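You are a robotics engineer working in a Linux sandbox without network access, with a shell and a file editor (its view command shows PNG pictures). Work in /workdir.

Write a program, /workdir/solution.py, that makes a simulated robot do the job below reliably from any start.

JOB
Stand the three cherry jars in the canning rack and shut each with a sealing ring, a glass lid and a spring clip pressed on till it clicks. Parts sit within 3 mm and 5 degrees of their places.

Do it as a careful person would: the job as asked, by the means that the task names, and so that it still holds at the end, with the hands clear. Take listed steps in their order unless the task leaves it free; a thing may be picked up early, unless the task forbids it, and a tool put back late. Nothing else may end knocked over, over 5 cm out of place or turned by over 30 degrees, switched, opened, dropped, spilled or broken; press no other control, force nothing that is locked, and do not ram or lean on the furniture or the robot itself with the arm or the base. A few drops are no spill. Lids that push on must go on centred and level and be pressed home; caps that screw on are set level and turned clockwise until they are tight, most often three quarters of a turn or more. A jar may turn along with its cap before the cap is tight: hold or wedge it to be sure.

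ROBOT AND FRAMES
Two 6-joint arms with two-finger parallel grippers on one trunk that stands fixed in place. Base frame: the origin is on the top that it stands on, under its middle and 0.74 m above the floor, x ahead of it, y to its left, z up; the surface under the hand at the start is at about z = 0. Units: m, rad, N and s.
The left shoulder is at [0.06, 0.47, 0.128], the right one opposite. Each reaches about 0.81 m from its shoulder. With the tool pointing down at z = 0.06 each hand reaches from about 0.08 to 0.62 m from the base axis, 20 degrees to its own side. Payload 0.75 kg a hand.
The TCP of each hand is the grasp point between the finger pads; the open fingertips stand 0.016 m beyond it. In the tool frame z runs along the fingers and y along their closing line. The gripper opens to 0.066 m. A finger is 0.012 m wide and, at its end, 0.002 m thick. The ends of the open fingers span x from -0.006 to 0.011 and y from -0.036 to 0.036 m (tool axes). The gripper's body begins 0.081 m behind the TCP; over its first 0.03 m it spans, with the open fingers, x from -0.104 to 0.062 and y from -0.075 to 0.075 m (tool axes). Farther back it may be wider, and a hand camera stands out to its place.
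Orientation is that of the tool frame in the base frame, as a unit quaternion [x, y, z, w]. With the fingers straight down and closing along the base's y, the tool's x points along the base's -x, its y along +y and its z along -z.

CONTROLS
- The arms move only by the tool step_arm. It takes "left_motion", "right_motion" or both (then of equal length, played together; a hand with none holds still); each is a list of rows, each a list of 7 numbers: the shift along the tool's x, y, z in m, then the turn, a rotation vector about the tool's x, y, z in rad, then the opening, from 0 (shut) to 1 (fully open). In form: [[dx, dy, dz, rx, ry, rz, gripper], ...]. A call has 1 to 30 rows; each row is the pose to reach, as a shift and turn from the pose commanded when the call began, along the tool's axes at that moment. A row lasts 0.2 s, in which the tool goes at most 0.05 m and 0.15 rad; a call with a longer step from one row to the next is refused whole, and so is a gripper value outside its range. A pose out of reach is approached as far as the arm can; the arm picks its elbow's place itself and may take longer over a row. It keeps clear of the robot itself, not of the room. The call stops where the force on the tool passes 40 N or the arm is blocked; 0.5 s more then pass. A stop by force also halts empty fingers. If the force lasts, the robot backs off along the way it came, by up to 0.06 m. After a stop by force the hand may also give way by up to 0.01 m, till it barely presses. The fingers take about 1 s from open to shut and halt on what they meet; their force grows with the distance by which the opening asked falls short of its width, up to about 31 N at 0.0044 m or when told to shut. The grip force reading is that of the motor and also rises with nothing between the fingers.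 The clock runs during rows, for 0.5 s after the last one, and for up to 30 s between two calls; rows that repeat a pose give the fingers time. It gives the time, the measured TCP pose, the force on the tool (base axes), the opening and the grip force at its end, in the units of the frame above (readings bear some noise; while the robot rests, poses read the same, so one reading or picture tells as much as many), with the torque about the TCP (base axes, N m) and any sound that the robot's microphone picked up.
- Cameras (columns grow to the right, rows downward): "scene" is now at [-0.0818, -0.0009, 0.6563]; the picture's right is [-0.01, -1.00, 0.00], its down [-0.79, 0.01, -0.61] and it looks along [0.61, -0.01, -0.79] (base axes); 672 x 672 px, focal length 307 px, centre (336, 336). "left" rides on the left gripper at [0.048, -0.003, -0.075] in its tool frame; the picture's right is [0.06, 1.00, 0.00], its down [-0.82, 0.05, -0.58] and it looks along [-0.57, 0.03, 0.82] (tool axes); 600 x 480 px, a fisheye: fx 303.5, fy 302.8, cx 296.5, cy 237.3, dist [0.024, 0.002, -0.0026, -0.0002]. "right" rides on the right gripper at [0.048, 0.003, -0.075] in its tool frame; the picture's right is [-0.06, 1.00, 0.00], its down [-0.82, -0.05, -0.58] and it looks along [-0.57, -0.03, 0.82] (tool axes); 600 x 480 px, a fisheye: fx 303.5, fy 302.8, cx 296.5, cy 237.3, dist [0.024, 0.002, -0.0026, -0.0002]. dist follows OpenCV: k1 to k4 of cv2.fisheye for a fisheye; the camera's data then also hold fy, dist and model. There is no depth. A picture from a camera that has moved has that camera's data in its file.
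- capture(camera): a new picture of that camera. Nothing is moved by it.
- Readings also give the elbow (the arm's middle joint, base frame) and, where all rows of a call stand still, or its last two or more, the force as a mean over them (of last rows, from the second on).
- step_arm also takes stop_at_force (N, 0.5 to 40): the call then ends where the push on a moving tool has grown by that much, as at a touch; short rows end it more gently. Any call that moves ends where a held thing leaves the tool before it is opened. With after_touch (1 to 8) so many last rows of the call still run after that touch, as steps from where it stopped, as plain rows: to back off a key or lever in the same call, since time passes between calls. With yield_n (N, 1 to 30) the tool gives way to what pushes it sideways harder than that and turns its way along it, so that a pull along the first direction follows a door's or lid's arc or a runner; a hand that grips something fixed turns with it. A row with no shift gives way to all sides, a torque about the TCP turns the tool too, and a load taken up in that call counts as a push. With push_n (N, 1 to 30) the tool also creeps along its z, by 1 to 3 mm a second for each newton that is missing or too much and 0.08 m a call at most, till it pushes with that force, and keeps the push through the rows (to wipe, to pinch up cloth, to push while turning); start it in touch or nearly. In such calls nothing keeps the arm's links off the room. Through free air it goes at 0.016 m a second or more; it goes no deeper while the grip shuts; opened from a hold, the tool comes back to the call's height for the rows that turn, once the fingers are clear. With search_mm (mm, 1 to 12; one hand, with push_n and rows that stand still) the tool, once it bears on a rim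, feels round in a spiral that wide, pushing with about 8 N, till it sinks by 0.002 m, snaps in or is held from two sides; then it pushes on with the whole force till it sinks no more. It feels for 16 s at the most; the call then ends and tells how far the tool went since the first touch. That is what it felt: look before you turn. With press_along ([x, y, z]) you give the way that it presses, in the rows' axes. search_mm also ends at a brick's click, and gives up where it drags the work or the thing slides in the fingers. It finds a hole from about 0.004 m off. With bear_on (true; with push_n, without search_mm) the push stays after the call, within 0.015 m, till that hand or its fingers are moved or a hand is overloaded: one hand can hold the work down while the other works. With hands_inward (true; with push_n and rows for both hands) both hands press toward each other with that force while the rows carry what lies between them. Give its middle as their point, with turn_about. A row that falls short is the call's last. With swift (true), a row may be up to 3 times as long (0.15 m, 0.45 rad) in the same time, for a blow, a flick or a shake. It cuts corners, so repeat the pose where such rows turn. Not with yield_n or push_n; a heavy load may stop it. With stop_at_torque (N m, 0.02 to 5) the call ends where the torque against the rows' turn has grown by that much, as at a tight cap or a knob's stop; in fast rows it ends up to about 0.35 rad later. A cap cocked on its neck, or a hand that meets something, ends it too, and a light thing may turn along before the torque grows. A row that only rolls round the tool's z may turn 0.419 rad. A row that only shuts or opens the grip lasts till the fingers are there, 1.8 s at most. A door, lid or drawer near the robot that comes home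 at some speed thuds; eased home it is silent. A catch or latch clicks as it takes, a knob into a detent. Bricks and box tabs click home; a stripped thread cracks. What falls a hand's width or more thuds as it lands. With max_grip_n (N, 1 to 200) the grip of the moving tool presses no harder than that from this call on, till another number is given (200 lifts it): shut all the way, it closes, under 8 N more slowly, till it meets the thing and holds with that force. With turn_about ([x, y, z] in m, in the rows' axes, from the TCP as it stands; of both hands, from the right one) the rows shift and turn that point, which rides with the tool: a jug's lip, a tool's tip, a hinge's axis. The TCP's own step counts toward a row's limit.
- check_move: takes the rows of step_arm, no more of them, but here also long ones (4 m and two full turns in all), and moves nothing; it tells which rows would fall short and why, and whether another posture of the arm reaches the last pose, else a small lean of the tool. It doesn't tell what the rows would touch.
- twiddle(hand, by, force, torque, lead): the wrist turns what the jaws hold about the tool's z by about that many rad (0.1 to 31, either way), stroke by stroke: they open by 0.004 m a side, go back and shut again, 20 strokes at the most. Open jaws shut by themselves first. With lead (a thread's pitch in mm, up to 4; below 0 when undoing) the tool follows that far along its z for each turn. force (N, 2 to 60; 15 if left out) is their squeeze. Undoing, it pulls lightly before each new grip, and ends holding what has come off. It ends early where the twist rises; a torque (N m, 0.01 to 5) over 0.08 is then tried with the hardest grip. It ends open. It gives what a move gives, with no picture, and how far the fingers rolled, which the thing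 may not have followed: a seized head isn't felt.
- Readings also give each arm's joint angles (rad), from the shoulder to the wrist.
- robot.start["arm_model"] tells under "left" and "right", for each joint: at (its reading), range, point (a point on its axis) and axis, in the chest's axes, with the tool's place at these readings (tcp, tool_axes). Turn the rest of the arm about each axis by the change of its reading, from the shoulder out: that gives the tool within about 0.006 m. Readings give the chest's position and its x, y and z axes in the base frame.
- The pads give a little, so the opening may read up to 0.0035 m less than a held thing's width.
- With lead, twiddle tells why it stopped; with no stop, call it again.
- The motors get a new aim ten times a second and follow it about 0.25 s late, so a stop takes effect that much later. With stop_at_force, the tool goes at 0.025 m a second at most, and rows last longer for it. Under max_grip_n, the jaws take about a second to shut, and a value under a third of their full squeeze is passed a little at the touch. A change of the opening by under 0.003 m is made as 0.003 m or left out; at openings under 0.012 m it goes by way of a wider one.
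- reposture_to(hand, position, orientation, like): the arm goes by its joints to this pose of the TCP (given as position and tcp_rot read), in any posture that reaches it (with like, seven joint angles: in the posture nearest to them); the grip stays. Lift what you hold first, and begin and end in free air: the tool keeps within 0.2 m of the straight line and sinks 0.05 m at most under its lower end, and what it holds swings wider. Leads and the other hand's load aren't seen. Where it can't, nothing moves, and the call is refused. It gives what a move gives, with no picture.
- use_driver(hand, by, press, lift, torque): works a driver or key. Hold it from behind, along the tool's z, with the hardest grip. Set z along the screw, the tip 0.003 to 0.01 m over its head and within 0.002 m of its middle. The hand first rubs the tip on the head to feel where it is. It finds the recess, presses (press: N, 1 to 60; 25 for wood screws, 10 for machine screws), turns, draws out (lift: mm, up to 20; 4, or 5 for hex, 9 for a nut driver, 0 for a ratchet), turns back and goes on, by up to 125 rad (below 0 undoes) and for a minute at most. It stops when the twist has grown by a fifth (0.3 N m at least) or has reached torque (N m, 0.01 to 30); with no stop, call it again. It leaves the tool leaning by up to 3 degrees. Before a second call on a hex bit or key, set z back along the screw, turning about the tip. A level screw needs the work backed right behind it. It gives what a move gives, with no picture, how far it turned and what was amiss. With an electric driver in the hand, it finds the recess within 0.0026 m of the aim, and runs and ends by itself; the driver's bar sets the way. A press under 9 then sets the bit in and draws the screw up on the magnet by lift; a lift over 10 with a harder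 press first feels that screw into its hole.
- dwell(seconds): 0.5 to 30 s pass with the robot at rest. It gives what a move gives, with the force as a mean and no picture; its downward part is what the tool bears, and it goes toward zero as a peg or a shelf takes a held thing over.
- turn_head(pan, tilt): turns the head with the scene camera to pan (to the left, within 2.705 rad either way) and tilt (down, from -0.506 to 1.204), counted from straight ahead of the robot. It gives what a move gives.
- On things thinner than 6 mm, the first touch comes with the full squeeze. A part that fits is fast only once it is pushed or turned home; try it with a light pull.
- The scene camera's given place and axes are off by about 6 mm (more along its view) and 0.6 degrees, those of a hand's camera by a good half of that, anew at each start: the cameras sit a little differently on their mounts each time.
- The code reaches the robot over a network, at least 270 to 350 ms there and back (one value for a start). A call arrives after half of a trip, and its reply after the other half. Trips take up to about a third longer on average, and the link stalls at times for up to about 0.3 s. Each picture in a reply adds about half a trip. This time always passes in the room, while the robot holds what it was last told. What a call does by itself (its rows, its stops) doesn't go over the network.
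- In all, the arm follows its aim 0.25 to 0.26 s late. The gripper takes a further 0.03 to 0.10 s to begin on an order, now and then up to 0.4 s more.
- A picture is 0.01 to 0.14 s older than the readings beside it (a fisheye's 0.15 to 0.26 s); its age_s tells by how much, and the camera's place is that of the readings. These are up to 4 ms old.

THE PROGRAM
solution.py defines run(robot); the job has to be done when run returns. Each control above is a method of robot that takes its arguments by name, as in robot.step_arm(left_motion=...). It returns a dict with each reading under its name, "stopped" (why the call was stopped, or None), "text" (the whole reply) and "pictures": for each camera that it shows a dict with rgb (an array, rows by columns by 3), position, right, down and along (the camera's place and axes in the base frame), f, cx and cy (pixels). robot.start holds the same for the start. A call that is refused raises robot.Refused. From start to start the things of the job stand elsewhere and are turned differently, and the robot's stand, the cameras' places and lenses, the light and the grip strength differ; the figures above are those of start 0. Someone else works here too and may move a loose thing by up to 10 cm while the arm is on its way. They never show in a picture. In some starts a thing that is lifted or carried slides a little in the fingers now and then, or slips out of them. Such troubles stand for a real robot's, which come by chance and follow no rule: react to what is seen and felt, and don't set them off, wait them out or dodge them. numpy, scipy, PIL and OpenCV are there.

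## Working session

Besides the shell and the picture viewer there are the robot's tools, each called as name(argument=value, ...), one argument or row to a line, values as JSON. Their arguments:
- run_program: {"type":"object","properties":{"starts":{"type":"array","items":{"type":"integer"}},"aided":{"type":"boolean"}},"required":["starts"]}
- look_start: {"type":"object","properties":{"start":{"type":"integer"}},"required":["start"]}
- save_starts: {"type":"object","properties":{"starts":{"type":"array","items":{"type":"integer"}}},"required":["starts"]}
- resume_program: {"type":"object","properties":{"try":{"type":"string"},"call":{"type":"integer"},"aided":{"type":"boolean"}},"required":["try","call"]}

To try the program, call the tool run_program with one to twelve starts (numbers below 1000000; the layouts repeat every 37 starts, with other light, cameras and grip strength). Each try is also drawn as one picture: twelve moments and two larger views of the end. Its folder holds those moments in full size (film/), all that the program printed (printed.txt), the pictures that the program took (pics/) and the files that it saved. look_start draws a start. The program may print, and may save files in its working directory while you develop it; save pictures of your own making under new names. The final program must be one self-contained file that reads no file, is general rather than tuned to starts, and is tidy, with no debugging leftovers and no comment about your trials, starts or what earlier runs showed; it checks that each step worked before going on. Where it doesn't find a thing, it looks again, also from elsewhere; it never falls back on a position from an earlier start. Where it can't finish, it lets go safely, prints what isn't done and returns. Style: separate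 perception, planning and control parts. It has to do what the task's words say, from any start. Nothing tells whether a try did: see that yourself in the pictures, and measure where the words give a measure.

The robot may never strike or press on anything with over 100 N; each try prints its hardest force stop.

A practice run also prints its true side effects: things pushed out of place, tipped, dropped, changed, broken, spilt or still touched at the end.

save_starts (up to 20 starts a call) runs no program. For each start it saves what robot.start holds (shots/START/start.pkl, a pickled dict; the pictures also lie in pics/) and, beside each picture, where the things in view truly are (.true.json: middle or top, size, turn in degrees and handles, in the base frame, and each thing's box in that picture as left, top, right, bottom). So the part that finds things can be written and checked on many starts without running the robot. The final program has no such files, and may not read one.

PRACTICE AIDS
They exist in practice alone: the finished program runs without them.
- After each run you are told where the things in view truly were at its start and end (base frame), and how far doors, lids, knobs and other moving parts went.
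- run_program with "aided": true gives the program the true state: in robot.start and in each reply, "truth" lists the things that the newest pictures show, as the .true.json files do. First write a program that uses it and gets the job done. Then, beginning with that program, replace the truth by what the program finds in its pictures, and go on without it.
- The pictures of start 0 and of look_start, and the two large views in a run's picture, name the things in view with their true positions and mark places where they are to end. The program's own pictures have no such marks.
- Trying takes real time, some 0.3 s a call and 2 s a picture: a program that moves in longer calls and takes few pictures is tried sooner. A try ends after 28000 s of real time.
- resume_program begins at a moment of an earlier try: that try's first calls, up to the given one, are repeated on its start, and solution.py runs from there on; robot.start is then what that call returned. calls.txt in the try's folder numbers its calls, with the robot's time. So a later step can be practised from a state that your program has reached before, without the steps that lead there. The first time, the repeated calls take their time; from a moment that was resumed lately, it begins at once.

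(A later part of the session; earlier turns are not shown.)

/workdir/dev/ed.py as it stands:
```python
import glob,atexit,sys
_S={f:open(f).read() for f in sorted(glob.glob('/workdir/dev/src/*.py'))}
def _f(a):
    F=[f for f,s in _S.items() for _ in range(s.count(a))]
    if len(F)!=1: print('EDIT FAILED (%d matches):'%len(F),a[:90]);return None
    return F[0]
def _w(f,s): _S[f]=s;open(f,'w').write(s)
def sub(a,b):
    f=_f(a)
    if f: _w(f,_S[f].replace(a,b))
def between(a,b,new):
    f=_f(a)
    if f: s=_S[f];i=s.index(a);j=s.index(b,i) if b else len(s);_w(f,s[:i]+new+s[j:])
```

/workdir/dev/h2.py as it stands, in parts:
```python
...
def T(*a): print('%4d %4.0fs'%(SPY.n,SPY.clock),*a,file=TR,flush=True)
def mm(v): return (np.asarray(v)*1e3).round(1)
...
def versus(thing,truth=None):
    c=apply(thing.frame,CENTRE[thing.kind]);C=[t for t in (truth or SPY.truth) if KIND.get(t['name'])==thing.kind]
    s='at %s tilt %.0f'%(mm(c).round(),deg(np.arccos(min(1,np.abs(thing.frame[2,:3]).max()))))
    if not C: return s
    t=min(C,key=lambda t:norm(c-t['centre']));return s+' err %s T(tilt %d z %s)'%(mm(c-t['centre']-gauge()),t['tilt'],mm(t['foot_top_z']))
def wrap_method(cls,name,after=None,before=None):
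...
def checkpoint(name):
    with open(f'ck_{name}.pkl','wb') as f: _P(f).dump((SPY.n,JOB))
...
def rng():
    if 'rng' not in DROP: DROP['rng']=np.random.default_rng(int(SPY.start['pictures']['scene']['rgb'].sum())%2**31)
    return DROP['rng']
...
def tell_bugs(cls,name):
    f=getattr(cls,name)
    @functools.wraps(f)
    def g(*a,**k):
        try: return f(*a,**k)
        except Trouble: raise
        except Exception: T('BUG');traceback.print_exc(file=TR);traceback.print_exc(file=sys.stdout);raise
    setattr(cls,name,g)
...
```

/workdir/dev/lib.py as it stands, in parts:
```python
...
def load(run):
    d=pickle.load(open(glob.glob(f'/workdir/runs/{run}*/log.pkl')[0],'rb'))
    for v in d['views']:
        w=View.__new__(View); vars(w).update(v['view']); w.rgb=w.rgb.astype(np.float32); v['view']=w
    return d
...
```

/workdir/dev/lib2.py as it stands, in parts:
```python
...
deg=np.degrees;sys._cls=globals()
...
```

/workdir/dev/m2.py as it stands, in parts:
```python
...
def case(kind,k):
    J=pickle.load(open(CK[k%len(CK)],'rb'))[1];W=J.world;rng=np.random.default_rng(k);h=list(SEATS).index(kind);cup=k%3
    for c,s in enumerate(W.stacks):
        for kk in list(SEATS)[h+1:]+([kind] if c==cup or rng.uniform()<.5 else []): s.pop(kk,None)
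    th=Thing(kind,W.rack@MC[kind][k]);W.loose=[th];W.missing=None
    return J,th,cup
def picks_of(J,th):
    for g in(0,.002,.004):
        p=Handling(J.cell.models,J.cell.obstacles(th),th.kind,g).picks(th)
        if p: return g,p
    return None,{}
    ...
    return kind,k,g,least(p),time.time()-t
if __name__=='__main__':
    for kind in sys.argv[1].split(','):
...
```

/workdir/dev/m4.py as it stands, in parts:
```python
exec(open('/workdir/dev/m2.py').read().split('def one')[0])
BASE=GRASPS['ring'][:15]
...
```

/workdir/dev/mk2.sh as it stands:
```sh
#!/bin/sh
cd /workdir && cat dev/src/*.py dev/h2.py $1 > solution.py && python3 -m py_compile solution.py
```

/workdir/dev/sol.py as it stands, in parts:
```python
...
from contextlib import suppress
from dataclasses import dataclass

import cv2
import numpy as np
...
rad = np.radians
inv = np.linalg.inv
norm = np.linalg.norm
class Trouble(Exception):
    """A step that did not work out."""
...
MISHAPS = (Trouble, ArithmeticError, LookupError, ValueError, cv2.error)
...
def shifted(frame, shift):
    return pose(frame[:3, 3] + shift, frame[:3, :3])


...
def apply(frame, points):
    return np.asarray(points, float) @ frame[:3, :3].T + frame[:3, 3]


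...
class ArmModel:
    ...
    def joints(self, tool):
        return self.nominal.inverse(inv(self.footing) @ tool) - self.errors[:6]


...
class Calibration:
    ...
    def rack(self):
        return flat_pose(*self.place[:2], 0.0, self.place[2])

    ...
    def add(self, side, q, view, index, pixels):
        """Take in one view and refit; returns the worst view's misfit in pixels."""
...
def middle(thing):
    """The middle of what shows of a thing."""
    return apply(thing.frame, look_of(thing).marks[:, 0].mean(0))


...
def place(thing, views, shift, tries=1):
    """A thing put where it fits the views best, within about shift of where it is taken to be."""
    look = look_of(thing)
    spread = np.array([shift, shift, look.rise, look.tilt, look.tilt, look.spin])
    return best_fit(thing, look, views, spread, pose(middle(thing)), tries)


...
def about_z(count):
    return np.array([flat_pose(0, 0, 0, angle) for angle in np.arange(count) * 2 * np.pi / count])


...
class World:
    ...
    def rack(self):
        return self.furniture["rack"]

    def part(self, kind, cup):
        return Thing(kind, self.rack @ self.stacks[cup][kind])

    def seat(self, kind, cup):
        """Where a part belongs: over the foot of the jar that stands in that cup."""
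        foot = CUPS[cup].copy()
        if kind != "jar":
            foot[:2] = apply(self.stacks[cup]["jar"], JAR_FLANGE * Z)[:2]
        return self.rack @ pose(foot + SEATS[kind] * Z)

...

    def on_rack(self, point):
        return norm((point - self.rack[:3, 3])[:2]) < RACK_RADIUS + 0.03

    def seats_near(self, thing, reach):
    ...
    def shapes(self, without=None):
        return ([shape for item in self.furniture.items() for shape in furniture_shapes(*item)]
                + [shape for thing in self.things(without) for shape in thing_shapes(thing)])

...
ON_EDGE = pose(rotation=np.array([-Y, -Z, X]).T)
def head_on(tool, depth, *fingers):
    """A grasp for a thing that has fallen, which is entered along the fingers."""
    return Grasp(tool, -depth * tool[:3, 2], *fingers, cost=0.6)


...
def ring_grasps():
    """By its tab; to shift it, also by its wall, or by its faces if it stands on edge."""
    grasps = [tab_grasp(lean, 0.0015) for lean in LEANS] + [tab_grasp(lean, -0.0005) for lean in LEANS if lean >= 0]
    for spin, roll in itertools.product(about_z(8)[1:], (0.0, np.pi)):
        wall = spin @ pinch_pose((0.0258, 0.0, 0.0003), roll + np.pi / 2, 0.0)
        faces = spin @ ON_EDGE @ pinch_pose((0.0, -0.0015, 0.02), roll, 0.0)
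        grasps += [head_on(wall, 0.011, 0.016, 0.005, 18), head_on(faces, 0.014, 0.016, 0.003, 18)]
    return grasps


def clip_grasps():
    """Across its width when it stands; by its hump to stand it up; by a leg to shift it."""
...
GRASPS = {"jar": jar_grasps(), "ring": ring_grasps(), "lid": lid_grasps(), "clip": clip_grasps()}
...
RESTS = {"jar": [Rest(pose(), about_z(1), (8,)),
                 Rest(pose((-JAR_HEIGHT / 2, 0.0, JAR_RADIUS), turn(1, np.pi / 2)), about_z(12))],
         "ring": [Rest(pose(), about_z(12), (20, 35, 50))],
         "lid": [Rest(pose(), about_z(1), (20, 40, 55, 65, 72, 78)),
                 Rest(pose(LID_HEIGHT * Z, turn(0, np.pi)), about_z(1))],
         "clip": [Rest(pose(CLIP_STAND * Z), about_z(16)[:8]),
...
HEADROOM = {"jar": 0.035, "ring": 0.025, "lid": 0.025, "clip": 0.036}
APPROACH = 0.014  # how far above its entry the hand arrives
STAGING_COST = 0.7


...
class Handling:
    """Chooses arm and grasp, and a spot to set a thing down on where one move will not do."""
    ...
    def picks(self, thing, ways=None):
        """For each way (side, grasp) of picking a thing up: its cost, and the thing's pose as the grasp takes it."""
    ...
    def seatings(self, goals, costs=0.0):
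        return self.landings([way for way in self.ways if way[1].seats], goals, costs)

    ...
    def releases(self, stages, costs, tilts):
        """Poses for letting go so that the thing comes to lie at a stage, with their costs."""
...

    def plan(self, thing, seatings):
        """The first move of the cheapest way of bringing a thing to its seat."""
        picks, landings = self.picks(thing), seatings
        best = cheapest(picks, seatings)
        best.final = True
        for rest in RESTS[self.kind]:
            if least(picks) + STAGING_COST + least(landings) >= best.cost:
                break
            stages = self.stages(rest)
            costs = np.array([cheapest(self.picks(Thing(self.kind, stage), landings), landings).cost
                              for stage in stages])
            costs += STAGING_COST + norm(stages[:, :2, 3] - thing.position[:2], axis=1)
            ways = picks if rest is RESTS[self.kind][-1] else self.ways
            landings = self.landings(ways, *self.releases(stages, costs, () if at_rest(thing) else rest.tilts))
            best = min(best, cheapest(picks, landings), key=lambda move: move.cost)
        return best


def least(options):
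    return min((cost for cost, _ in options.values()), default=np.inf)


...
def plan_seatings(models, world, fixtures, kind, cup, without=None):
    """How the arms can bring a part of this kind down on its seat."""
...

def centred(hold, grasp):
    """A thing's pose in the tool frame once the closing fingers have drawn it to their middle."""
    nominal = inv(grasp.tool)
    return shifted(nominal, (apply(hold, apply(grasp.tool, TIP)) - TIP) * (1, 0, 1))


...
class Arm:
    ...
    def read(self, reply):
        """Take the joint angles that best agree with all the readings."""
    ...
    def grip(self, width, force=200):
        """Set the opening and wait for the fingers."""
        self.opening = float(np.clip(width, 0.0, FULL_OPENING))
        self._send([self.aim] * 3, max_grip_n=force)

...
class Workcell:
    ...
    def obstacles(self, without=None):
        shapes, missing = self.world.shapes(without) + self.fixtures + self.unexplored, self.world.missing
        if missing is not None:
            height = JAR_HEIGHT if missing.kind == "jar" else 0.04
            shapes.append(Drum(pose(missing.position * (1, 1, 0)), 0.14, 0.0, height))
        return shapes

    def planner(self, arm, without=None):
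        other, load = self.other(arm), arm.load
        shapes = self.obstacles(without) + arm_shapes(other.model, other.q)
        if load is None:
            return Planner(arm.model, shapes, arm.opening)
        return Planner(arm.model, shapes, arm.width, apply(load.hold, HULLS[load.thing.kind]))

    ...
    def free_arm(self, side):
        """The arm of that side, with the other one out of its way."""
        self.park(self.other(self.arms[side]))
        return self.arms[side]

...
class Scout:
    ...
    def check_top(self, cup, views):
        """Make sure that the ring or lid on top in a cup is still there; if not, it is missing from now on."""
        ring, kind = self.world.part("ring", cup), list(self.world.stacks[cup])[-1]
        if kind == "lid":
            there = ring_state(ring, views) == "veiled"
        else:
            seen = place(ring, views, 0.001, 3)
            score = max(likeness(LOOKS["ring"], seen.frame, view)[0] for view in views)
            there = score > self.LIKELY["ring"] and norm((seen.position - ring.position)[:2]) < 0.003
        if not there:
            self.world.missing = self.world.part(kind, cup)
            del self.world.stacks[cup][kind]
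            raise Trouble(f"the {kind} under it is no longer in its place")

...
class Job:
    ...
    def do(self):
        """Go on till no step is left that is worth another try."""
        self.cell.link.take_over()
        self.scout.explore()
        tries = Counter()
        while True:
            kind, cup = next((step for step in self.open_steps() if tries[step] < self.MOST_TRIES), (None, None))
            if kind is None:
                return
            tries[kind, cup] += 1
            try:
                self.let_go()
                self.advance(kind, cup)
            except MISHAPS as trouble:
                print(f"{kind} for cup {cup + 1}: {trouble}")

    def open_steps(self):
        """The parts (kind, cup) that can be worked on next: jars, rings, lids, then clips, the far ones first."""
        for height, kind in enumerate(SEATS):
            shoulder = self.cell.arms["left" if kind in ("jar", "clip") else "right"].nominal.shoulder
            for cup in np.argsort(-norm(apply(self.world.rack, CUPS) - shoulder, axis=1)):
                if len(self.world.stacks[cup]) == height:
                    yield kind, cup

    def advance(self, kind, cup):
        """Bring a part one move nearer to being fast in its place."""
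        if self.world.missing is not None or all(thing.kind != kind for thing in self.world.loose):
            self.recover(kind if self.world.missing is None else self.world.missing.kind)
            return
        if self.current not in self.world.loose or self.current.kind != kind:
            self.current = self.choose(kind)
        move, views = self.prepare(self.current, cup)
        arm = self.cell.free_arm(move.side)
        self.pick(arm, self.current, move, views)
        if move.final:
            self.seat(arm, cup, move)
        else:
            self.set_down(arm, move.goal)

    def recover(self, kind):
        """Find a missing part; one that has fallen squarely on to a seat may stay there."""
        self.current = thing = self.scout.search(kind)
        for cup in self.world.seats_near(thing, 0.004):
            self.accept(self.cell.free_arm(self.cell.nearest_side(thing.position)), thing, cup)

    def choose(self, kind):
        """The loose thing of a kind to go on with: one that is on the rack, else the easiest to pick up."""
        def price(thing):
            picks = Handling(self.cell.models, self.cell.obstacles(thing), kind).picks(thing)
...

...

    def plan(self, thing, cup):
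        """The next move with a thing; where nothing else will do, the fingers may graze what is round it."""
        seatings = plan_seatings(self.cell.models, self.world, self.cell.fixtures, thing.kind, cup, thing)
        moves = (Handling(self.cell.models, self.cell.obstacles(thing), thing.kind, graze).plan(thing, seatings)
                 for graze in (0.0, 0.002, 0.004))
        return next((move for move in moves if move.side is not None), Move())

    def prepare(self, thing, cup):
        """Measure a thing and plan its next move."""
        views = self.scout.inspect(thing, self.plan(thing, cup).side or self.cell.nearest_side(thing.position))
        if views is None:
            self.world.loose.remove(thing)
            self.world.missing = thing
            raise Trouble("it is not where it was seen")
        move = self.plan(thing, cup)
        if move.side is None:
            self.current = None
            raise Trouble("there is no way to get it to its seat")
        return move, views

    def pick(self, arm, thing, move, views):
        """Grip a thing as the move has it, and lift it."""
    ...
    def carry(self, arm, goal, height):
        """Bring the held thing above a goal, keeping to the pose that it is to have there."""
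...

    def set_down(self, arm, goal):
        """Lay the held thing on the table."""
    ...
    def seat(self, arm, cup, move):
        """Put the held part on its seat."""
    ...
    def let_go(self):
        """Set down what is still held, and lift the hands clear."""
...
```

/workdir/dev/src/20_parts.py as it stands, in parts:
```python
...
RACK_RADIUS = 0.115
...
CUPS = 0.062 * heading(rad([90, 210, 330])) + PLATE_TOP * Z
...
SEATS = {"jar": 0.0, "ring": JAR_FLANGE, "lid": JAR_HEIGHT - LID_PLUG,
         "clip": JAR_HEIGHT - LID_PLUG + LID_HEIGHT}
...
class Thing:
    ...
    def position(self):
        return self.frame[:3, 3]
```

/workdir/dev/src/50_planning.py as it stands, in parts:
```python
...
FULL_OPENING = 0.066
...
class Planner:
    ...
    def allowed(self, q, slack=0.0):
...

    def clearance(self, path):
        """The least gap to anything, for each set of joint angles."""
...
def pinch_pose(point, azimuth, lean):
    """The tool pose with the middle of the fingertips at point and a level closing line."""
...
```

```bash
cd /workdir/dev; cat > /tmp/e1.py <<'E'
exec(open('/workdir/dev/ed.py').read())
sub("from dataclasses import dataclass\n","from dataclasses import dataclass\nfrom functools import partial\n")
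between('''    for spin, roll in itertools.product(about_z(8)[1:], (0.0, np.pi)):''','''    return grasps


def clip_grasps''','''    for spin, roll in itertools.product(about_z(12)[1:], (0.0, np.pi)):
        grasps += [head_on(spin @ pinch_pose((0.0258, 0.0, height), roll + np.pi / 2, rad(lean)), 0.011, *by_wall)
                   for lean, height in ((0, 0.0003), (25, 0.0016), (-25, 0.0016))]
        grasps.append(head_on(spin @ ON_EDGE @ pinch_pose((0.0, -0.0015, 0.02), roll, 0.0), 0.014, *by_faces))
''')
sub('''    """By its tab; to shift it, also by its wall, or by its faces if it stands on edge."""
''','''    """By its tab; to shift it, also by its wall, or by its faces if it stands on edge."""
    by_wall, by_faces = (0.016, 0.005, 18), (0.016, 0.003, 18)
''')
sub('''    def on_rack(self, point):
        return norm((point - self.rack[:3, 3])[:2]) < RACK_RADIUS + 0.03
''','''    def on_rack(self, point, margin=0.03):
        return norm((point - self.rack[:3, 3])[:2]) < RACK_RADIUS + margin

    def lodged(self):
        """The small parts that lie down on the rack, among the jars."""
        return [thing for thing in self.loose
                if thing.kind != "jar" and self.on_rack(middle(thing), 0.0) and middle(thing)[2] < 0.07]

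    def unstack(self, cup):
        """The part on top in a cup, which no longer counts as being in its place."""
        thing = self.part(list(self.stacks[cup])[-1], cup)
        del self.stacks[cup][thing.kind]
        return thing
''')
sub('''            self.world.missing = self.world.part(kind, cup)
            del self.world.stacks[cup][kind]
''','''            self.world.missing = self.world.unstack(cup)
''')
sub('''STAGING_COST = 0.7
''','''STAGING_COST, UNPACKING_COST = 0.7, 0.3
GRAZES = (0.0, 0.002, 0.004)  # how far the fingers may reach into the room that is kept round things
''')
sub('''    def plan(self, thing, seatings):
''','''    def clearings(self, thing):
        """How the arms can set a thing down on the table, ready to be taken to its seat."""
        stages = self.stages(RESTS[self.kind][0])
        return self.seatings(*self.releases(stages, norm(stages[:, :2, 3] - thing.position[:2], axis=1), ()))

    def plan(self, thing, seatings):
''')
sub('''def centred(hold, grasp):''','''def plan_room(models, world, fixtures, thing):
    """The cup to unpack next so that a hand gets at a thing among the jars, or None if none need be."""
    def price(cups):
        trial = copy.copy(world)
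        trial.stacks = [{} if cup in cups else stack for cup, stack in enumerate(world.stacks)]
        cost = least(Handling(models, trial.shapes(thing) + fixtures, thing.kind, GRAZES[-1]).picks(thing))
        for cup in cups:
            cost += least(Handling(models, trial.shapes() + fixtures, "jar").picks(world.part("jar", cup)))
        return cost + UNPACKING_COST * sum(len(world.stacks[cup]) for cup in cups)

    unclipped = [cup for cup, stack in enumerate(world.stacks) if stack and "clip" not in stack]
    choices = (cups for count in range(len(CUPS) + 1) for cups in itertools.combinations(unclipped, count))
    return min(min(choices, key=price), key=lambda cup: len(world.stacks[cup]), default=None)


def centred(hold, grasp):''')
between('''        tries = Counter()
        while True:''','''    def recover(self, kind):''','''        tries = Counter()
        while True:
            steps = self.open_steps()
            name = next((name for name in steps if tries[name] < self.MOST_TRIES), None)
            if name is None:
                return
            tries[name] += 1
            try:
                self.let_go()
                if self.world.missing is None:
                    steps[name]()
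                else:
                    self.recover(self.world.missing.kind)
            except MISHAPS as trouble:
                print(f"{name}: {trouble}")

    def open_steps(self):
        """What can be worked on next, by name: fallen parts, jars, rings, lids, then clips, the far ones first."""
        steps = {f"{thing.kind} among the jars": partial(self.dislodge, thing) for thing in self.world.lodged()}
        for height, kind in enumerate(SEATS):
            shoulder = self.cell.arms["left" if kind in ("jar", "clip") else "right"].nominal.shoulder
            for cup in np.argsort(-norm(apply(self.world.rack, CUPS) - shoulder, axis=1)):
                if len(self.world.stacks[cup]) == height:
                    steps[f"{kind} for cup {cup + 1}"] = partial(self.advance, kind, cup)
        return steps

    def advance(self, kind, cup):
        """Bring a part one move nearer to being fast in its place."""
        if all(thing.kind != kind for thing in self.world.loose):
            self.recover(kind)
            return
        if self.current not in self.world.loose or self.current.kind != kind:
            self.current = self.choose(kind)
        self.bring(self.current, cup)

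    def dislodge(self, thing):
        """Take a fallen part off the rack, but before it the topmost of the things that are in its way."""
        top = max([thing] + [other for other in self.world.loose if self.world.on_rack(middle(other), 0.0)],
                  key=lambda other: middle(other)[2])
        if top in self.world.lodged():
            cup = plan_room(self.cell.models, self.world, self.cell.fixtures, top)
            if cup is not None:
                top = self.world.unstack(cup)
                self.world.loose.append(top)
        self.bring(top, None)

    def bring(self, thing, cup):
        """Make one move with a thing towards its seat in a cup or, with no cup, towards the table."""
        move, views = self.prepare(thing, cup)
        arm = self.cell.free_arm(move.side)
        self.pick(arm, thing, move, views)
        if move.final and cup is not None:
            self.seat(arm, cup, move)
        else:
            self.set_down(arm, move.goal)

''')
between('''        seatings = plan_seatings(self.cell.models, self.world, self.cell.fixtures, thing.kind, cup, thing)''','''        return next((move for move in moves''','''        handlings = [Handling(self.cell.models, self.cell.obstacles(thing), thing.kind, graze) for graze in GRAZES]
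        if cup is None:
            goals = handlings[0].clearings(thing)
        else:
            goals = plan_seatings(self.cell.models, self.world, self.cell.fixtures, thing.kind, cup, thing)
        moves = (handling.plan(thing, goals) for handling in handlings)
''')
sub('there is no way to get it to its seat','there is no way to move it')
E
python3 /tmp/e1.py; cat > m5.py <<'E'
exec(open('/workdir/dev/m2.py').read().split('def one')[0])
def one(a):
    kind,k=a;J,th,cup=case(kind,k);W=J.world;t=time.time();n=0;cups=set()
    if not W.lodged(): return None
    while True:
        c=plan_room(J.cell.models,W,J.cell.fixtures,th)
        if c is None: break
        top=W.unstack(c);W.loose.append(top);n+=1;cups.add(c);m=J.plan(top,None)
        if m.side is None: print(kind,k,'cannot clear',top.kind);break
        top.frame=m.goal
    m=J.plan(th,None);g,p=picks_of(J,th)
    print(kind,k,'r%3.0f t%3.0f'%(1e3*norm(middle(th)[:2]-W.rack[:2,3]),deg(np.arccos(th.frame[2,2]))),'removed',n,'of',len(cups),'NO WAY' if m.side is None else 'g%d %s graze %.0f cost %.1f'%(GRASPS[kind].index(m.grasp),m.final,g*1e3,m.cost),'%.0fs'%(time.time()-t),flush=True)
    return n,m.side is not None
if __name__=='__main__':
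    for kind in sys.argv[1].split(','):
        with mp.Pool(2) as P: R=P.map(one,[(kind,k) for k in range(int(sys.argv[2]))],2)
        print(kind,sorted(Counter(r for r in R if r).items()))
E
time OMP_NUM_THREADS=1 timeout 560 python3 m5.py ring,lid,clip 20
```

```text
ring 3 r 73 t 78 removed 1 of 1 g18 False graze 0 cost 3.4 9s
ring 1 r 24 t 83 removed 2 of 1 g19 False graze 0 cost 5.2 16s
ring 4 r 72 t 89 removed 0 of 0 g83 False graze 0 cost 5.0 10s
ring 6 r 81 t 21 removed 0 of 0 g0 True graze 0 cost 0.7 6s
ring 5 r 95 t  0 removed 0 of 0 g11 True graze 2 cost 1.4 8s
ring 7 r 76 t  0 removed 0 of 0 g76 False graze 4 cost 3.0 9s
ring 8 r 15 t 21 removed 1 of 1 g98 False graze 2 cost 2.9 9s
ring 10 r 73 t  0 removed 1 of 1 g16 False graze 2 cost 2.9 10s
ring 9 r 80 t 68 removed 0 of 0 g63 False graze 0 cost 4.8 8s
ring 11 r 45 t 86 removed 1 of 1 g79 False graze 0 cost 4.8 5s
ring 14 r 77 t  0 removed 0 of 0 g56 False graze 4 cost 2.9 8s
ring 13 r 69 t  0 removed 1 of 1 g33 False graze 2 cost 2.9 12s
ring 15 r  5 t  0 removed 1 of 1 g45 False graze 2 cost 3.1 10s
ring 16 r 15 t 21 removed 1 of 1 g20 False graze 0 cost 2.7 9s
ring 17 r 56 t 83 removed 0 of 0 g50 False graze 0 cost 3.3 5s
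ring 18 r111 t 18 removed 0 of 0 g32 False graze 0 cost 2.8 8s
ring 19 r 76 t 86 removed 1 of 1 g103 False graze 0 cost 5.0 5s
ring [((0, True), 8), ((1, True), 8), ((2, True), 1)]
lid 0 r 53 t 22 removed 0 of 0 g5 True graze 4 cost 1.1 11s
lid 1 r 34 t 43 removed 0 of 0 g9 True graze 0 cost 0.8 5s
lid 2 r  2 t  0 removed 2 of 1 g9 True graze 0 cost 1.0 17s
lid 4 r112 t  9 removed 0 of 0 g1 True graze 0 cost 0.2 5s
lid 3 r  2 t  0 removed 2 of 1 g9 True graze 2 cost 1.2 17s
lid 5 r 42 t 42 removed 1 of 1 g1 True graze 4 cost 0.9 18s
lid 6 r 73 t  0 removed 0 of 0 g5 True graze 0 cost 0.6 7s
lid 8 r 74 t 28 removed 0 of 0 g3 True graze 0 cost 0.9 5s
lid 10 r 95 t 44 removed 0 of 0 g6 True graze 0 cost 0.5 5s
lid 9 r 78 t  0 removed 0 of 0 g3 True graze 0 cost 0.5 7s
lid 12 r 96 t 90 removed 0 of 0 g29 False graze 0 cost 4.7 4s
lid 13 r106 t  0 removed 0 of 0 g2 True graze 0 cost 0.3 6s
lid 11 r 17 t 37 removed 2 of 1 g20 False graze 0 cost 3.7 17s
lid 15 r 74 t  0 removed 0 of 0 g3 True graze 0 cost 0.4 7s
lid 18 r 84 t  0 removed 0 of 0 g4 True graze 0 cost 0.5 8s
lid 16 r  7 t 15 removed 2 of 1 g3 True graze 0 cost 0.8 17s
lid 19 r 72 t 89 removed 0 of 0 g29 False graze 0 cost 4.5 8s
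lid 17 r 75 t  0 removed 0 of 0 g3 True graze 0 cost 0.5 8s
lid [((0, True), 13), ((1, True), 1), ((2, True), 4)]
clip 2 r113 t 10 removed 0 of 0 g0 True graze 2 cost 0.4 2s
clip 3 r108 t  9 removed 0 of 0 g0 True graze 2 cost 0.5 2s
clip 0 r 53 t 60 removed 3 of 1 g25 False graze 0 cost 5.7 16s
clip 4 r 46 t 90 removed 3 of 1 g65 False graze 2 cost 3.2 16s
clip 5 r113 t 42 removed 0 of 0 g7 False graze 0 cost 1.2 7s
clip 1 r 12 t156 removed 3 of 1 g44 False graze 0 cost 6.0 19s
clip 6 r 66 t150 removed 0 of 0 g44 False graze 0 cost 6.0 9s
clip 8 r104 t 90 removed 0 of 0 g7 False graze 0 cost 1.6 6s
clip 7 r 15 t  0 removed 3 of 1 g0 True graze 4 cost 0.7 11s
clip 9 r109 t 99 removed 3 of 1 g43 False graze 0 cost 5.3 21s
clip 12 r 75 t  0 removed 0 of 0 g1 True graze 2 cost 0.9 1s
clip 10 r 65 t 90 removed 3 of 1 g65 False graze 0 cost 2.8 16s
clip 13 r111 t 82 removed 0 of 0 g47 False graze 0 cost 2.5 9s
clip 14 r 76 t  6 removed 3 of 1 g0 True graze 0 cost 0.1 12s
clip 16 r105 t  9 removed 3 of 1 g2 True graze 4 cost 1.0 12s
clip 15 r 49 t 90 removed 3 of 1 g66 False graze 4 cost 3.2 16s
clip 17 r109 t 81 removed 0 of 0 g47 False graze 0 cost 2.6 11s
clip 18 r110 t 82 removed 0 of 0 g19 False graze 0 cost 4.0 10s
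clip 19 r 92 t 82 removed 0 of 0 g47 False graze 0 cost 3.1 11s
clip [((0, True), 10), ((3, True), 9)]
real	4m40.206s
user	8m33.806s
sys	0m0.410s
```

```bash
cd /workdir/dev; cat >> h2.py <<'E'
wrap_method(Job,'dislodge',before=lambda j,th:(T('===== DISLODGE',th.kind,mm(inv(j.world.rack)[:3,:3]@(middle(th)-j.world.rack[:3,3])).round(),[len(s) for s in j.world.stacks],versus(th)),checkpoint('dis_%d'%SPY.n)))
tell_bugs(Job,'dislodge')
E
cat > x32.py <<'E'
CAP=1900
SEEN=Counter();PLANNED={}
def lodge(j,arm,cup,move):
    r=rng();k=arm.load.thing.kind
    if not PLANNED:
        for kk in r.permutation(['ring','lid','clip'])[:2]: PLANNED[kk]=int(r.integers(3))
    if k not in PLANNED or sum(k in s for s in j.world.stacks)<PLANNED[k] or SEEN[k]: return
    for _ in range(300):
        p=np.r_[r.uniform(-.07,.07,2),0]
        if norm(p)>.07 or norm((CUPS-p)[:,:2],axis=1).min()<.051: continue
        goal=move.goal.copy();goal[:2,3]=apply(j.world.rack,p)[:2]
        q=arm.model.joints(shifted(goal,HEADROOM[k]*Z)@inv(arm.load.hold));pl=j.cell.planner(arm)
        if np.isfinite(q).all() and pl.allowed(q) and pl.clearance(q)[0]>.004: break
    else: return
    j.carry(arm,goal,HEADROOM[k]);SEEN[k]+=1;arm.grip(min(FULL_OPENING,arm.width+.012));raise Trouble('injected drop at %s'%mm(p[:2]).round())
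wrap_method(Job,'seat',before=lodge)
E
cd /workdir; sh dev/mk2.sh dev/x32.py
```

```text
(no output)
```

run_program(
  starts=[99,100,101,102,103,104,105,106,107,108,109,110],
  aided=true,
)

```text
start 99: the program ran to its end; ended at 3869 s after 1564 calls; force stops 0; side effects: none; picture: runs/044_start99/film.png
truly, at the start (base frame, m): canning rack middle [0.35, 0.046, 0.023], turned -1.0 degrees; open cherry jar middle [0.108, 0.098, 0.042], turned -179.0 degrees; sealing ring middle [0.237, -0.152, 0.022], turned -89.0 degrees; glass lid middle [0.369, -0.121, 0.018], turned 166.0 degrees; open cherry jar middle [0.093, 0.287, 0.042], turned 160.0 degrees; sealing ring middle [0.238, -0.242, 0.022], turned -89.0 degrees; glass lid middle [0.378, -0.229, 0.018], turned -54.0 degrees; open cherry jar middle [0.222, 0.257, 0.042], turned -144.0 degrees; sealing ring middle [0.24, -0.332, 0.022], turned -89.0 degrees; glass lid middle [0.341, -0.452, 0.01], turned 171.0 degrees; spring clip middle [0.293, 0.457, 0.013], turned -78.0 degrees; spring clip middle [0.394, 0.462, 0.011], turned 76.0 degrees; spring clip middle [0.199, 0.525, 0.007], turned -98.0 degrees; ring board middle [0.283, -0.241, 0.011], turned -89.0 degrees; leaflet middle [0.62, 0.106, 0.133], turned -89.0 degrees; clip board middle [0.344, 0.366, 0.019], turned -88.0 degrees
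truly, at the end (base frame, m): canning rack middle [0.358, 0.052, 0.023], turned -6.0 degrees; open cherry jar middle [0.301, 0.027, 0.052], turned -167.0 degrees; sealing ring middle [0.363, 0.108, 0.094], turned 173.0 degrees; glass lid middle [0.301, 0.026, 0.096], turned 89.0 degrees; open cherry jar middle [0.363, 0.113, 0.052], turned -149.0 degrees; sealing ring middle [0.403, 0.014, 0.094], turned 117.0 degrees; glass lid middle [0.364, 0.113, 0.096], turned -153.0 degrees; open cherry jar middle [0.407, 0.016, 0.052], turned -136.0 degrees; sealing ring middle [0.302, 0.021, 0.094], turned -167.0 degrees; glass lid middle [0.408, 0.017, 0.096], turned -42.0 degrees; spring clip middle [0.407, 0.016, 0.099], turned 115.0 degrees; spring clip middle [0.301, 0.027, 0.099], turned -171.0 degrees; spring clip middle [0.312, 0.068, 0.031], turned 178.0 degrees; clip board middle [0.344, 0.366, 0.019], turned -88.0 degrees; canning pot middle [0.578, 0.51, 0.085], turned -90.0 degrees; ring board middle [0.283, -0.241, 0.011], turned -89.0 degrees
lid for cup 2: the right arm was stopped: stopped in row 6 (right hand): the held thing left the tool; the commanded pose is now the measured one
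lid for cup 2: it has fallen
lid for cup 2: injected drop at [-15.   6.]
lid for cup 2: it has fallen
clip for cup 2: injected drop at [-45.  20.]
clip for cup 2: it has fallen
clip for cup 2: no clip is to be found
clip for cup 1: no clip is to be found
clip for cup 1: no clip is to be found
clip for cup 1: no clip is to be found
clip among the jars: the fingers don't get down round it
clip among the jars: the fingers don't get down round it
clip among the jars: the fingers don't get down round it
clip among the jars: the fingers don't get down round it
clip among the jars: the fingers don't get down round it
clip among the jars: there is no way to move it
clip among the jars: there is no way to move it
clip among the jars: the fingers don't get down round it
clip among the jars: the fingers don't get down round it
clip among the jars: the fingers don't get down round it
clip among the jars: the fingers don't get down round it
clip among the jars: the fingers don't get down round it
clip among the jars: the fingers don't get down round it
clip among the jars: the fingers don't get down round it
clip among the jars: the fingers don't get down round it
clip for cup 1: the fingers don't get down round it
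clip for cup 1: the fingers don't get down round it
clip for cup 1: the fingers don't get down round it
clip for cup 1: the fingers don't get down round it
clip for cup 1: the fingers don't get down round it
clip for cup 1: the fingers don't get down round it
clip for cup 1: the fingers don't get down round it
clip for cup 1: the fingers don't get down round it
clip for cup 1: the fingers don't get down round it
clip for cup 1: there is no way to move it
clip for cup 1: there is no way to move it
Not done: clip for cup 1

start 100: the program ran to its end; ended at 3150 s after 1316 calls; force stops 0; side effects: none; picture: runs/044_start100/film.png
truly, at the start (base frame, m): canning rack middle [0.348, 0.042, 0.023], turned -87.0 degrees; open cherry jar middle [0.139, 0.052, 0.042], turned -44.0 degrees; sealing ring middle [0.278, -0.155, 0.022], turned -90.0 degrees; glass lid middle [0.471, -0.217, 0.01], turned -104.0 degrees; open cherry jar middle [0.283, 0.371, 0.042], turned 95.0 degrees; sealing ring middle [0.278, -0.245, 0.022], turned -90.0 degrees; glass lid middle [0.366, -0.207, 0.018], turned -94.0 degrees; open cherry jar middle [0.24, 0.488, 0.042], turned -165.0 degrees; sealing ring middle [0.278, -0.335, 0.022], turned -90.0 degrees; glass lid middle [0.057, -0.306, 0.01], turned -65.0 degrees; spring clip middle [0.483, 0.307, 0.007], turned 27.0 degrees; spring clip middle [0.188, 0.319, 0.007], turned 91.0 degrees; spring clip middle [0.406, 0.227, 0.011], turned 21.0 degrees; ring board middle [0.323, -0.245, 0.011], turned -90.0 degrees; leaflet middle [0.625, 0.028, 0.133], turned -92.0 degrees; clip board middle [0.384, 0.364, 0.019], turned -91.0 degrees
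truly, at the end (base frame, m): canning rack middle [0.348, 0.042, 0.023], turned -87.0 degrees; open cherry jar middle [0.409, 0.045, 0.052], turned -11.0 degrees; sealing ring middle [0.405, 0.043, 0.094], turned 122.0 degrees; glass lid middle [0.384, -0.024, 0.038], turned -98.0 degrees; open cherry jar middle [0.32, -0.014, 0.052], turned 98.0 degrees; sealing ring middle [0.31, 0.092, 0.094], turned 119.0 degrees; glass lid middle [0.41, 0.045, 0.096], turned 28.0 degrees; open cherry jar middle [0.314, 0.094, 0.052], turned 113.0 degrees; sealing ring middle [0.315, -0.012, 0.094], turned 78.0 degrees; glass lid middle [0.315, 0.095, 0.096], turned 22.0 degrees; spring clip middle [0.409, 0.045, 0.099], turned 123.0 degrees; spring clip middle [0.188, 0.319, 0.007], turned 91.0 degrees; spring clip middle [0.314, 0.094, 0.099], turned -57.0 degrees; clip board middle [0.384, 0.364, 0.019], turned -91.0 degrees; ring board middle [0.321, -0.249, 0.011], turned -90.0 degrees; canning pot middle [0.628, 0.51, 0.085], turned -90.0 degrees
jar for cup 3: it has moved
jar for cup 3: there is no way to move it
ring for cup 2: injected drop at [-2.  6.]
ring for cup 2: it has fallen
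lid for cup 1: injected drop at [-14. -68.]
lid for cup 1: it has fallen
lid for cup 2: it is not where it was seen
lid for cup 2: no lid is to be found
lid for cup 2: no lid is to be found
lid for cup 2: no lid is to be found
lid for cup 2: it is not where it was seen
lid for cup 2: no lid is to be found
lid for cup 2: no lid is to be found
lid for cup 2: no lid is to be found
lid for cup 2: no lid is to be found
lid for cup 2: no lid is to be found
lid for cup 2: no lid is to be found
lid for cup 2: no lid is to be found
lid for cup 2: no lid is to be found
lid for cup 2: no lid is to be found
clip for cup 3: the left arm was stopped: stopped in row 5 (left hand): the held thing left the tool; the commanded pose is now the measured one
clip for cup 3: it has fallen
clip for cup 1: it has moved
Not done: lid for cup 2; clip for cup 2

start 101: the program ran to its end; ended at 2523 s after 1116 calls; force stops 0; side effects: none; picture: runs/044_start101/film.png
truly, at the start (base frame, m): canning rack middle [0.307, -0.008, 0.023], turned 93.0 degrees; open cherry jar middle [0.485, 0.201, 0.042], turned 56.0 degrees; sealing ring middle [0.273, -0.198, 0.022], turned -91.0 degrees; glass lid middle [0.514, -0.335, 0.01], turned -165.0 degrees; open cherry jar middle [0.246, 0.313, 0.042], turned 72.0 degrees; sealing ring middle [0.272, -0.288, 0.022], turned -91.0 degrees; glass lid middle [0.479, -0.177, 0.01], turned 89.0 degrees; open cherry jar middle [0.146, 0.358, 0.042], turned -53.0 degrees; sealing ring middle [0.27, -0.378, 0.022], turned -91.0 degrees; glass lid middle [0.267, -0.475, 0.01], turned 106.0 degrees; spring clip middle [0.257, 0.194, 0.007], turned -33.0 degrees; spring clip middle [0.335, 0.183, 0.012], turned 100.0 degrees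; spring clip middle [0.423, 0.454, 0.013], turned 44.0 degrees; ring board middle [0.317, -0.288, 0.011], turned -91.0 degrees; leaflet middle [0.648, 0.043, 0.133], turned -86.0 degrees; clip board middle [0.391, 0.306, 0.019], turned -90.0 degrees
truly, at the end (base frame, m): canning rack middle [0.307, -0.008, 0.023], turned 93.0 degrees; open cherry jar middle [0.34, -0.06, 0.052], turned 27.0 degrees; sealing ring middle [0.332, 0.044, 0.094], turned 139.0 degrees; glass lid middle [0.269, 0.039, 0.038], turned 158.0 degrees; open cherry jar middle [0.245, -0.012, 0.052], turned 71.0 degrees; sealing ring middle [0.345, -0.057, 0.094], turned -56.0 degrees; glass lid middle [0.336, 0.047, 0.096], turned -8.0 degrees; open cherry jar middle [0.335, 0.048, 0.052], turned -174.0 degrees; sealing ring middle [0.25, -0.014, 0.094], turned -116.0 degrees; glass lid middle [0.34, -0.06, 0.096], turned 126.0 degrees; spring clip middle [0.34, -0.06, 0.099], turned -57.0 degrees; spring clip middle [0.335, 0.048, 0.099], turned 139.0 degrees; spring clip middle [0.423, 0.454, 0.013], turned 44.0 degrees; ring board middle [0.317, -0.289, 0.011], turned -91.0 degrees; clip board middle [0.391, 0.306, 0.019], turned -90.0 degrees; canning pot middle [0.628, 0.46, 0.085], turned -90.0 degrees
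ring for cup 1: injected drop at [-12.  11.]
ring for cup 1: it has fallen
lid for cup 3: it does not sit as it should
lid for cup 3: the ring under it is no longer in its place
lid for cup 2: injected drop at [48. 38.]
lid for cup 2: it has fallen
lid for cup 2: no lid is to be found
lid for cup 1: no lid is to be found
lid for cup 1: no lid is to be found
lid for cup 1: no lid is to be found
lid for cup 1: no lid is to be found
lid for cup 1: no lid is to be found
lid for cup 1: no lid is to be found
lid for cup 1: no lid is to be found
lid for cup 1: no lid is to be found
lid for cup 1: no lid is to be found
lid for cup 1: no lid is to be found
lid for cup 1: no lid is to be found
lid for cup 1: no lid is to be found
lid for cup 1: no lid is to be found
lid for cup 1: no lid is to be found
lid for cup 1: no lid is to be found
Not done: lid for cup 1; clip for cup 1

start 102: the program ran to its end; ended at 2726 s after 1181 calls; force stops 1, the hardest at 40 N; side effects: none; picture: runs/044_start102/film.png
truly, at the start (base frame, m): canning rack middle [0.313, 0.098, 0.023], turned 12.0 degrees; open cherry jar middle [0.105, 0.276, 0.042], turned 159.0 degrees; sealing ring middle [0.284, -0.151, 0.022], turned -88.0 degrees; glass lid middle [0.166, -0.183, 0.01], turned -27.0 degrees; open cherry jar middle [0.237, 0.482, 0.042], turned -49.0 degrees; sealing ring middle [0.287, -0.241, 0.022], turned -88.0 degrees; glass lid middle [0.399, -0.3, 0.018], turned 12.0 degrees; open cherry jar middle [0.249, 0.308, 0.042], turned 56.0 degrees; sealing ring middle [0.289, -0.331, 0.022], turned -88.0 degrees; glass lid middle [0.139, -0.317, 0.01], turned 114.0 degrees; spring clip middle [0.305, 0.432, 0.011], turned 142.0 degrees; spring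 clip middle [0.421, 0.379, 0.014], turned 96.0 degrees; spring clip middle [0.463, 0.505, 0.007], turned 93.0 degrees; ring board middle [0.332, -0.24, 0.011], turned -88.0 degrees; leaflet middle [0.62, 0.14, 0.133], turned -81.0 degrees; clip board middle [0.375, 0.423, 0.019], turned -87.0 degrees
truly, at the end (base frame, m): canning rack middle [0.313, 0.098, 0.023], turned 12.0 degrees; open cherry jar middle [0.268, 0.056, 0.052], turned -145.0 degrees; sealing ring middle [0.263, 0.054, 0.094], turned 116.0 degrees; glass lid middle [0.373, 0.08, 0.096], turned 15.0 degrees; open cherry jar middle [0.3, 0.159, 0.052], turned 102.0 degrees; sealing ring middle [0.376, 0.077, 0.094], turned 54.0 degrees; glass lid middle [0.3, 0.159, 0.096], turned 155.0 degrees; open cherry jar middle [0.372, 0.08, 0.052], turned -116.0 degrees; sealing ring middle [0.3, 0.154, 0.094], turned 179.0 degrees; glass lid middle [0.268, 0.056, 0.096], turned -71.0 degrees; spring clip middle [0.32, 0.111, 0.031], turned 57.0 degrees; spring clip middle [0.372, 0.08, 0.099], turned -123.0 degrees; spring clip middle [0.268, 0.056, 0.099], turned 117.0 degrees; clip board middle [0.374, 0.423, 0.019], turned -87.0 degrees; canning pot middle [0.628, 0.56, 0.085], turned -90.0 degrees; ring board middle [0.332, -0.24, 0.011], turned -88.0 degrees
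ring for cup 3: injected drop at [12.  4.]
ring for cup 3: it has fallen
lid for cup 3: it has moved
lid for cup 3: it is not where it was seen
clip for cup 3: the left arm was stopped: stopped in row 27 (left hand): the held thing left the tool; the commanded pose is now the measured one
clip for cup 3: it has fallen
clip for cup 3: injected drop at [ 8. 11.]
clip for cup 3: it has fallen
clip for cup 3: no clip is to be found
While pressing on the clip: the left arm was stopped: stopped in row 4 (left hand): the force on the tool passed its limit at 40 N (the readings are from after the stop); the commanded pose is now the measured one
clip for cup 3: it has not clicked
clip for cup 1: no clip is to be found
clip for cup 1: no clip is to be found
clip for cup 1: no clip is to be found
clip for cup 1: no clip is to be found
clip for cup 1: no clip is to be found
clip for cup 1: no clip is to be found
clip for cup 1: no clip is to be found
clip for cup 1: no clip is to be found
clip for cup 1: no clip is to be found
clip for cup 1: no clip is to be found
clip for cup 1: no clip is to be found
clip for cup 1: no clip is to be found
clip for cup 1: no clip is to be found
clip for cup 1: no clip is to be found
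clip for cup 1: no clip is to be found
Not done: clip for cup 1

start 103: the program ran to its end; ended at 3282 s after 1379 calls; force stops 0; side effects: none; picture: runs/044_start103/film.png
truly, at the start (base frame, m): canning rack middle [0.403, -0.094, 0.023], turned -174.0 degrees; open cherry jar middle [0.226, 0.092, 0.042], turned 42.0 degrees; sealing ring middle [0.278, -0.305, 0.022], turned -90.0 degrees; glass lid middle [0.168, -0.357, 0.01], turned -126.0 degrees; open cherry jar middle [0.301, 0.184, 0.042], turned -93.0 degrees; sealing ring middle [0.278, -0.395, 0.022], turned -90.0 degrees; glass lid middle [0.489, -0.365, 0.01], turned -74.0 degrees; open cherry jar middle [0.052, 0.247, 0.042], turned 71.0 degrees; sealing ring middle [0.278, -0.485, 0.022], turned -90.0 degrees; glass lid middle [0.36, -0.515, 0.018], turned 100.0 degrees; spring clip middle [0.166, -0.108, 0.007], turned 78.0 degrees; spring clip middle [0.203, 0.188, 0.007], turned -97.0 degrees; spring clip middle [0.446, 0.105, 0.015], turned -3.0 degrees; ring board middle [0.323, -0.395, 0.011], turned -90.0 degrees; canning pot middle [0.628, 0.36, 0.085], turned -90.0 degrees; clip board middle [0.43, 0.23, 0.019], turned -84.0 degrees
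truly, at the end (base frame, m): canning rack middle [0.403, -0.094, 0.023], turned -174.0 degrees; open cherry jar middle [0.346, -0.069, 0.052], turned 33.0 degrees; sealing ring middle [0.35, -0.066, 0.094], turned -54.0 degrees; glass lid middle [0.409, -0.156, 0.096], turned 40.0 degrees; open cherry jar middle [0.409, -0.156, 0.052], turned -174.0 degrees; sealing ring middle [0.448, -0.058, 0.094], turned 97.0 degrees; glass lid middle [0.345, -0.07, 0.096], turned 127.0 degrees; open cherry jar middle [0.453, -0.058, 0.052], turned 12.0 degrees; sealing ring middle [0.413, -0.159, 0.094], turned -129.0 degrees; glass lid middle [0.452, -0.058, 0.096], turned -62.0 degrees; spring clip middle [0.482, -0.09, 0.031], turned 48.0 degrees; spring clip middle [0.409, -0.156, 0.099], turned -128.0 degrees; spring clip middle [0.453, -0.058, 0.099], turned -99.0 degrees; ring board middle [0.323, -0.395, 0.011], turned -90.0 degrees
jar for cup 2: the left arm can't get to where it is needed
ring for cup 2: injected drop at [-8. -1.]
ring for cup 2: it has fallen
ring for cup 2: the fingers did not close on it as they should
ring for cup 2: the fingers did not close on it as they should
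ring for cup 2: the fingers did not close on it as they should
ring for cup 2: the fingers did not close on it as they should
clip for cup 2: injected drop at [ -6. -61.]
clip for cup 2: it has fallen
clip for cup 1: it is not where it was seen
clip for cup 1: no clip is to be found
clip for cup 1: no clip is to be found
clip for cup 1: no clip is to be found
clip for cup 1: no clip is to be found
clip for cup 1: no clip is to be found
clip for cup 1: no clip is to be found
clip for cup 1: no clip is to be found
clip for cup 1: no clip is to be found
clip for cup 1: no clip is to be found
clip for cup 1: no clip is to be found
clip for cup 1: no clip is to be found
clip for cup 1: no clip is to be found
clip for cup 1: no clip is to be found
clip for cup 1: no clip is to be found
Not done: clip for cup 1

start 104: the program ran to its end; ended at 1908 s after 797 calls; force stops 0; side effects: none; picture: runs/044_start104/film.png
truly, at the start (base frame, m): canning rack middle [0.363, 0.049, 0.023], turned -88.0 degrees; open cherry jar middle [0.277, 0.361, 0.042], turned -48.0 degrees; sealing ring middle [0.278, -0.155, 0.022], turned -90.0 degrees; glass lid middle [0.412, -0.168, 0.018], turned -160.0 degrees; open cherry jar middle [0.187, 0.214, 0.042], turned 44.0 degrees; sealing ring middle [0.278, -0.245, 0.022], turned -90.0 degrees; glass lid middle [0.508, -0.279, 0.01], turned 1.0 degrees; open cherry jar middle [0.148, 0.355, 0.042], turned 41.0 degrees; sealing ring middle [0.278, -0.335, 0.022], turned -90.0 degrees; glass lid middle [0.496, -0.412, 0.01], turned 81.0 degrees; spring clip middle [0.453, 0.474, 0.012], turned -153.0 degrees; spring clip middle [0.493, 0.28, 0.007], turned -87.0 degrees; spring clip middle [0.343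, 0.49, 0.013], turned 107.0 degrees; ring board middle [0.323, -0.245, 0.011], turned -90.0 degrees; clip board middle [0.411, 0.349, 0.019], turned -82.0 degrees; leaflet middle [0.666, 0.053, 0.133], turned -90.0 degrees
truly, at the end (base frame, m): canning rack middle [0.363, 0.049, 0.023], turned -88.0 degrees; open cherry jar middle [0.333, -0.005, 0.052], turned -72.0 degrees; sealing ring middle [0.421, 0.048, 0.094], turned 124.0 degrees; glass lid middle [0.425, 0.051, 0.096], turned -23.0 degrees; open cherry jar middle [0.425, 0.051, 0.052], turned 59.0 degrees; sealing ring middle [0.152, 0.066, 0.002], turned 45.0 degrees; glass lid middle [0.508, -0.279, 0.01], turned 1.0 degrees; open cherry jar middle [0.331, 0.101, 0.052], turned 115.0 degrees; sealing ring middle [0.331, 0.097, 0.094], turned -179.0 degrees; glass lid middle [0.331, 0.1, 0.096], turned -110.0 degrees; spring clip middle [0.453, 0.474, 0.012], turned -153.0 degrees; spring clip middle [0.425, 0.051, 0.099], turned 122.0 degrees; spring clip middle [0.331, 0.101, 0.099], turned -178.0 degrees; clip board middle [0.411, 0.349, 0.019], turned -82.0 degrees; ring board middle [0.323, -0.245, 0.011], turned -90.0 degrees; canning pot middle [0.628, 0.51, 0.085], turned -90.0 degrees
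ring for cup 2: injected drop at [-55.  30.]
ring for cup 2: it has fallen
ring for cup 2: the fingers did not close on it as they should
ring for cup 2: the fingers did not close on it as they should
ring for cup 2: the fingers did not close on it as they should
ring for cup 2: the fingers did not close on it as they should
ring for cup 2: the fingers did not close on it as they should
ring for cup 2: the fingers did not close on it as they should
ring for cup 2: the fingers did not close on it as they should
ring for cup 2: the fingers did not close on it as they should
ring for cup 2: the fingers did not close on it as they should
ring for cup 2: the fingers did not close on it as they should
ring for cup 2: the fingers did not close on it as they should
ring for cup 2: the fingers did not close on it as they should
Not done: ring for cup 2; lid for cup 2; clip for cup 2

start 105: the program ran to its end; ended at 4317 s after 1901 calls; force stops 0; side effects: none; picture: runs/044_start105/film.png
truly, at the start (base frame, m): canning rack middle [0.385, -0.003, 0.023], turned 1.0 degrees; open cherry jar middle [0.114, 0.175, 0.042], turned 122.0 degrees; sealing ring middle [0.271, -0.199, 0.022], turned -92.0 degrees; glass lid middle [0.58, -0.226, 0.01], turned 132.0 degrees; open cherry jar middle [0.153, 0.325, 0.042], turned -10.0 degrees; sealing ring middle [0.267, -0.289, 0.022], turned -92.0 degrees; glass lid middle [0.415, -0.17, 0.018], turned -173.0 degrees; open cherry jar middle [0.274, 0.427, 0.042], turned 174.0 degrees; sealing ring middle [0.264, -0.378, 0.022], turned -92.0 degrees; glass lid middle [0.482, -0.349, 0.01], turned 43.0 degrees; spring clip middle [0.3, 0.371, 0.007], turned 25.0 degrees; spring clip middle [0.413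, 0.364, 0.015], turned -59.0 degrees; spring clip middle [0.356, 0.205, 0.012], turned 117.0 degrees; ring board middle [0.313, -0.29, 0.011], turned -92.0 degrees; clip board middle [0.385, 0.329, 0.019], turned -78.0 degrees; leaflet middle [0.663, 0.054, 0.133], turned -93.0 degrees
truly, at the end (base frame, m): canning rack middle [0.385, -0.003, 0.023], turned 1.0 degrees; open cherry jar middle [0.385, 0.06, 0.052], turned 164.0 degrees; sealing ring middle [0.385, 0.055, 0.094], turned -179.0 degrees; glass lid middle [0.438, -0.034, 0.096], turned 74.0 degrees; open cherry jar middle [0.439, -0.033, 0.052], turned -106.0 degrees; sealing ring middle [0.335, -0.031, 0.094], turned -29.0 degrees; glass lid middle [0.385, 0.06, 0.096], turned 150.0 degrees; open cherry jar middle [0.332, -0.035, 0.052], turned 125.0 degrees; sealing ring middle [0.443, -0.03, 0.094], turned 136.0 degrees; glass lid middle [0.332, -0.034, 0.096], turned 162.0 degrees; spring clip middle [0.3, 0.371, 0.007], turned 25.0 degrees; spring clip middle [0.204, -0.062, 0.007], turned 39.0 degrees; spring clip middle [0.393, -0.011, 0.031], turned -104.0 degrees; ring board middle [0.312, -0.29, 0.011], turned -92.0 degrees; clip board middle [0.385, 0.329, 0.019], turned -77.0 degrees; canning pot middle [0.628, 0.46, 0.085], turned -90.0 degrees
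ring for cup 2: injected drop at [-56.  27.]
ring for cup 2: it has fallen
ring among the jars: the fingers did not close on it as they should
ring among the jars: the fingers did not close on it as they should
ring among the jars: the fingers did not close on it as they should
ring for cup 2: the fingers don't get down round it
lid for cup 1: there is no free way for the arm
clip for cup 3: injected drop at [ 6. -8.]
clip for cup 3: it has fallen
clip among the jars: the fingers did not close on it as they should
clip among the jars: the fingers did not close on it as they should
clip among the jars: the fingers did not close on it as they should
clip among the jars: the fingers did not close on it as they should
clip among the jars: the fingers did not close on it as they should
clip among the jars: the fingers did not close on it as they should
clip among the jars: the fingers did not close on it as they should
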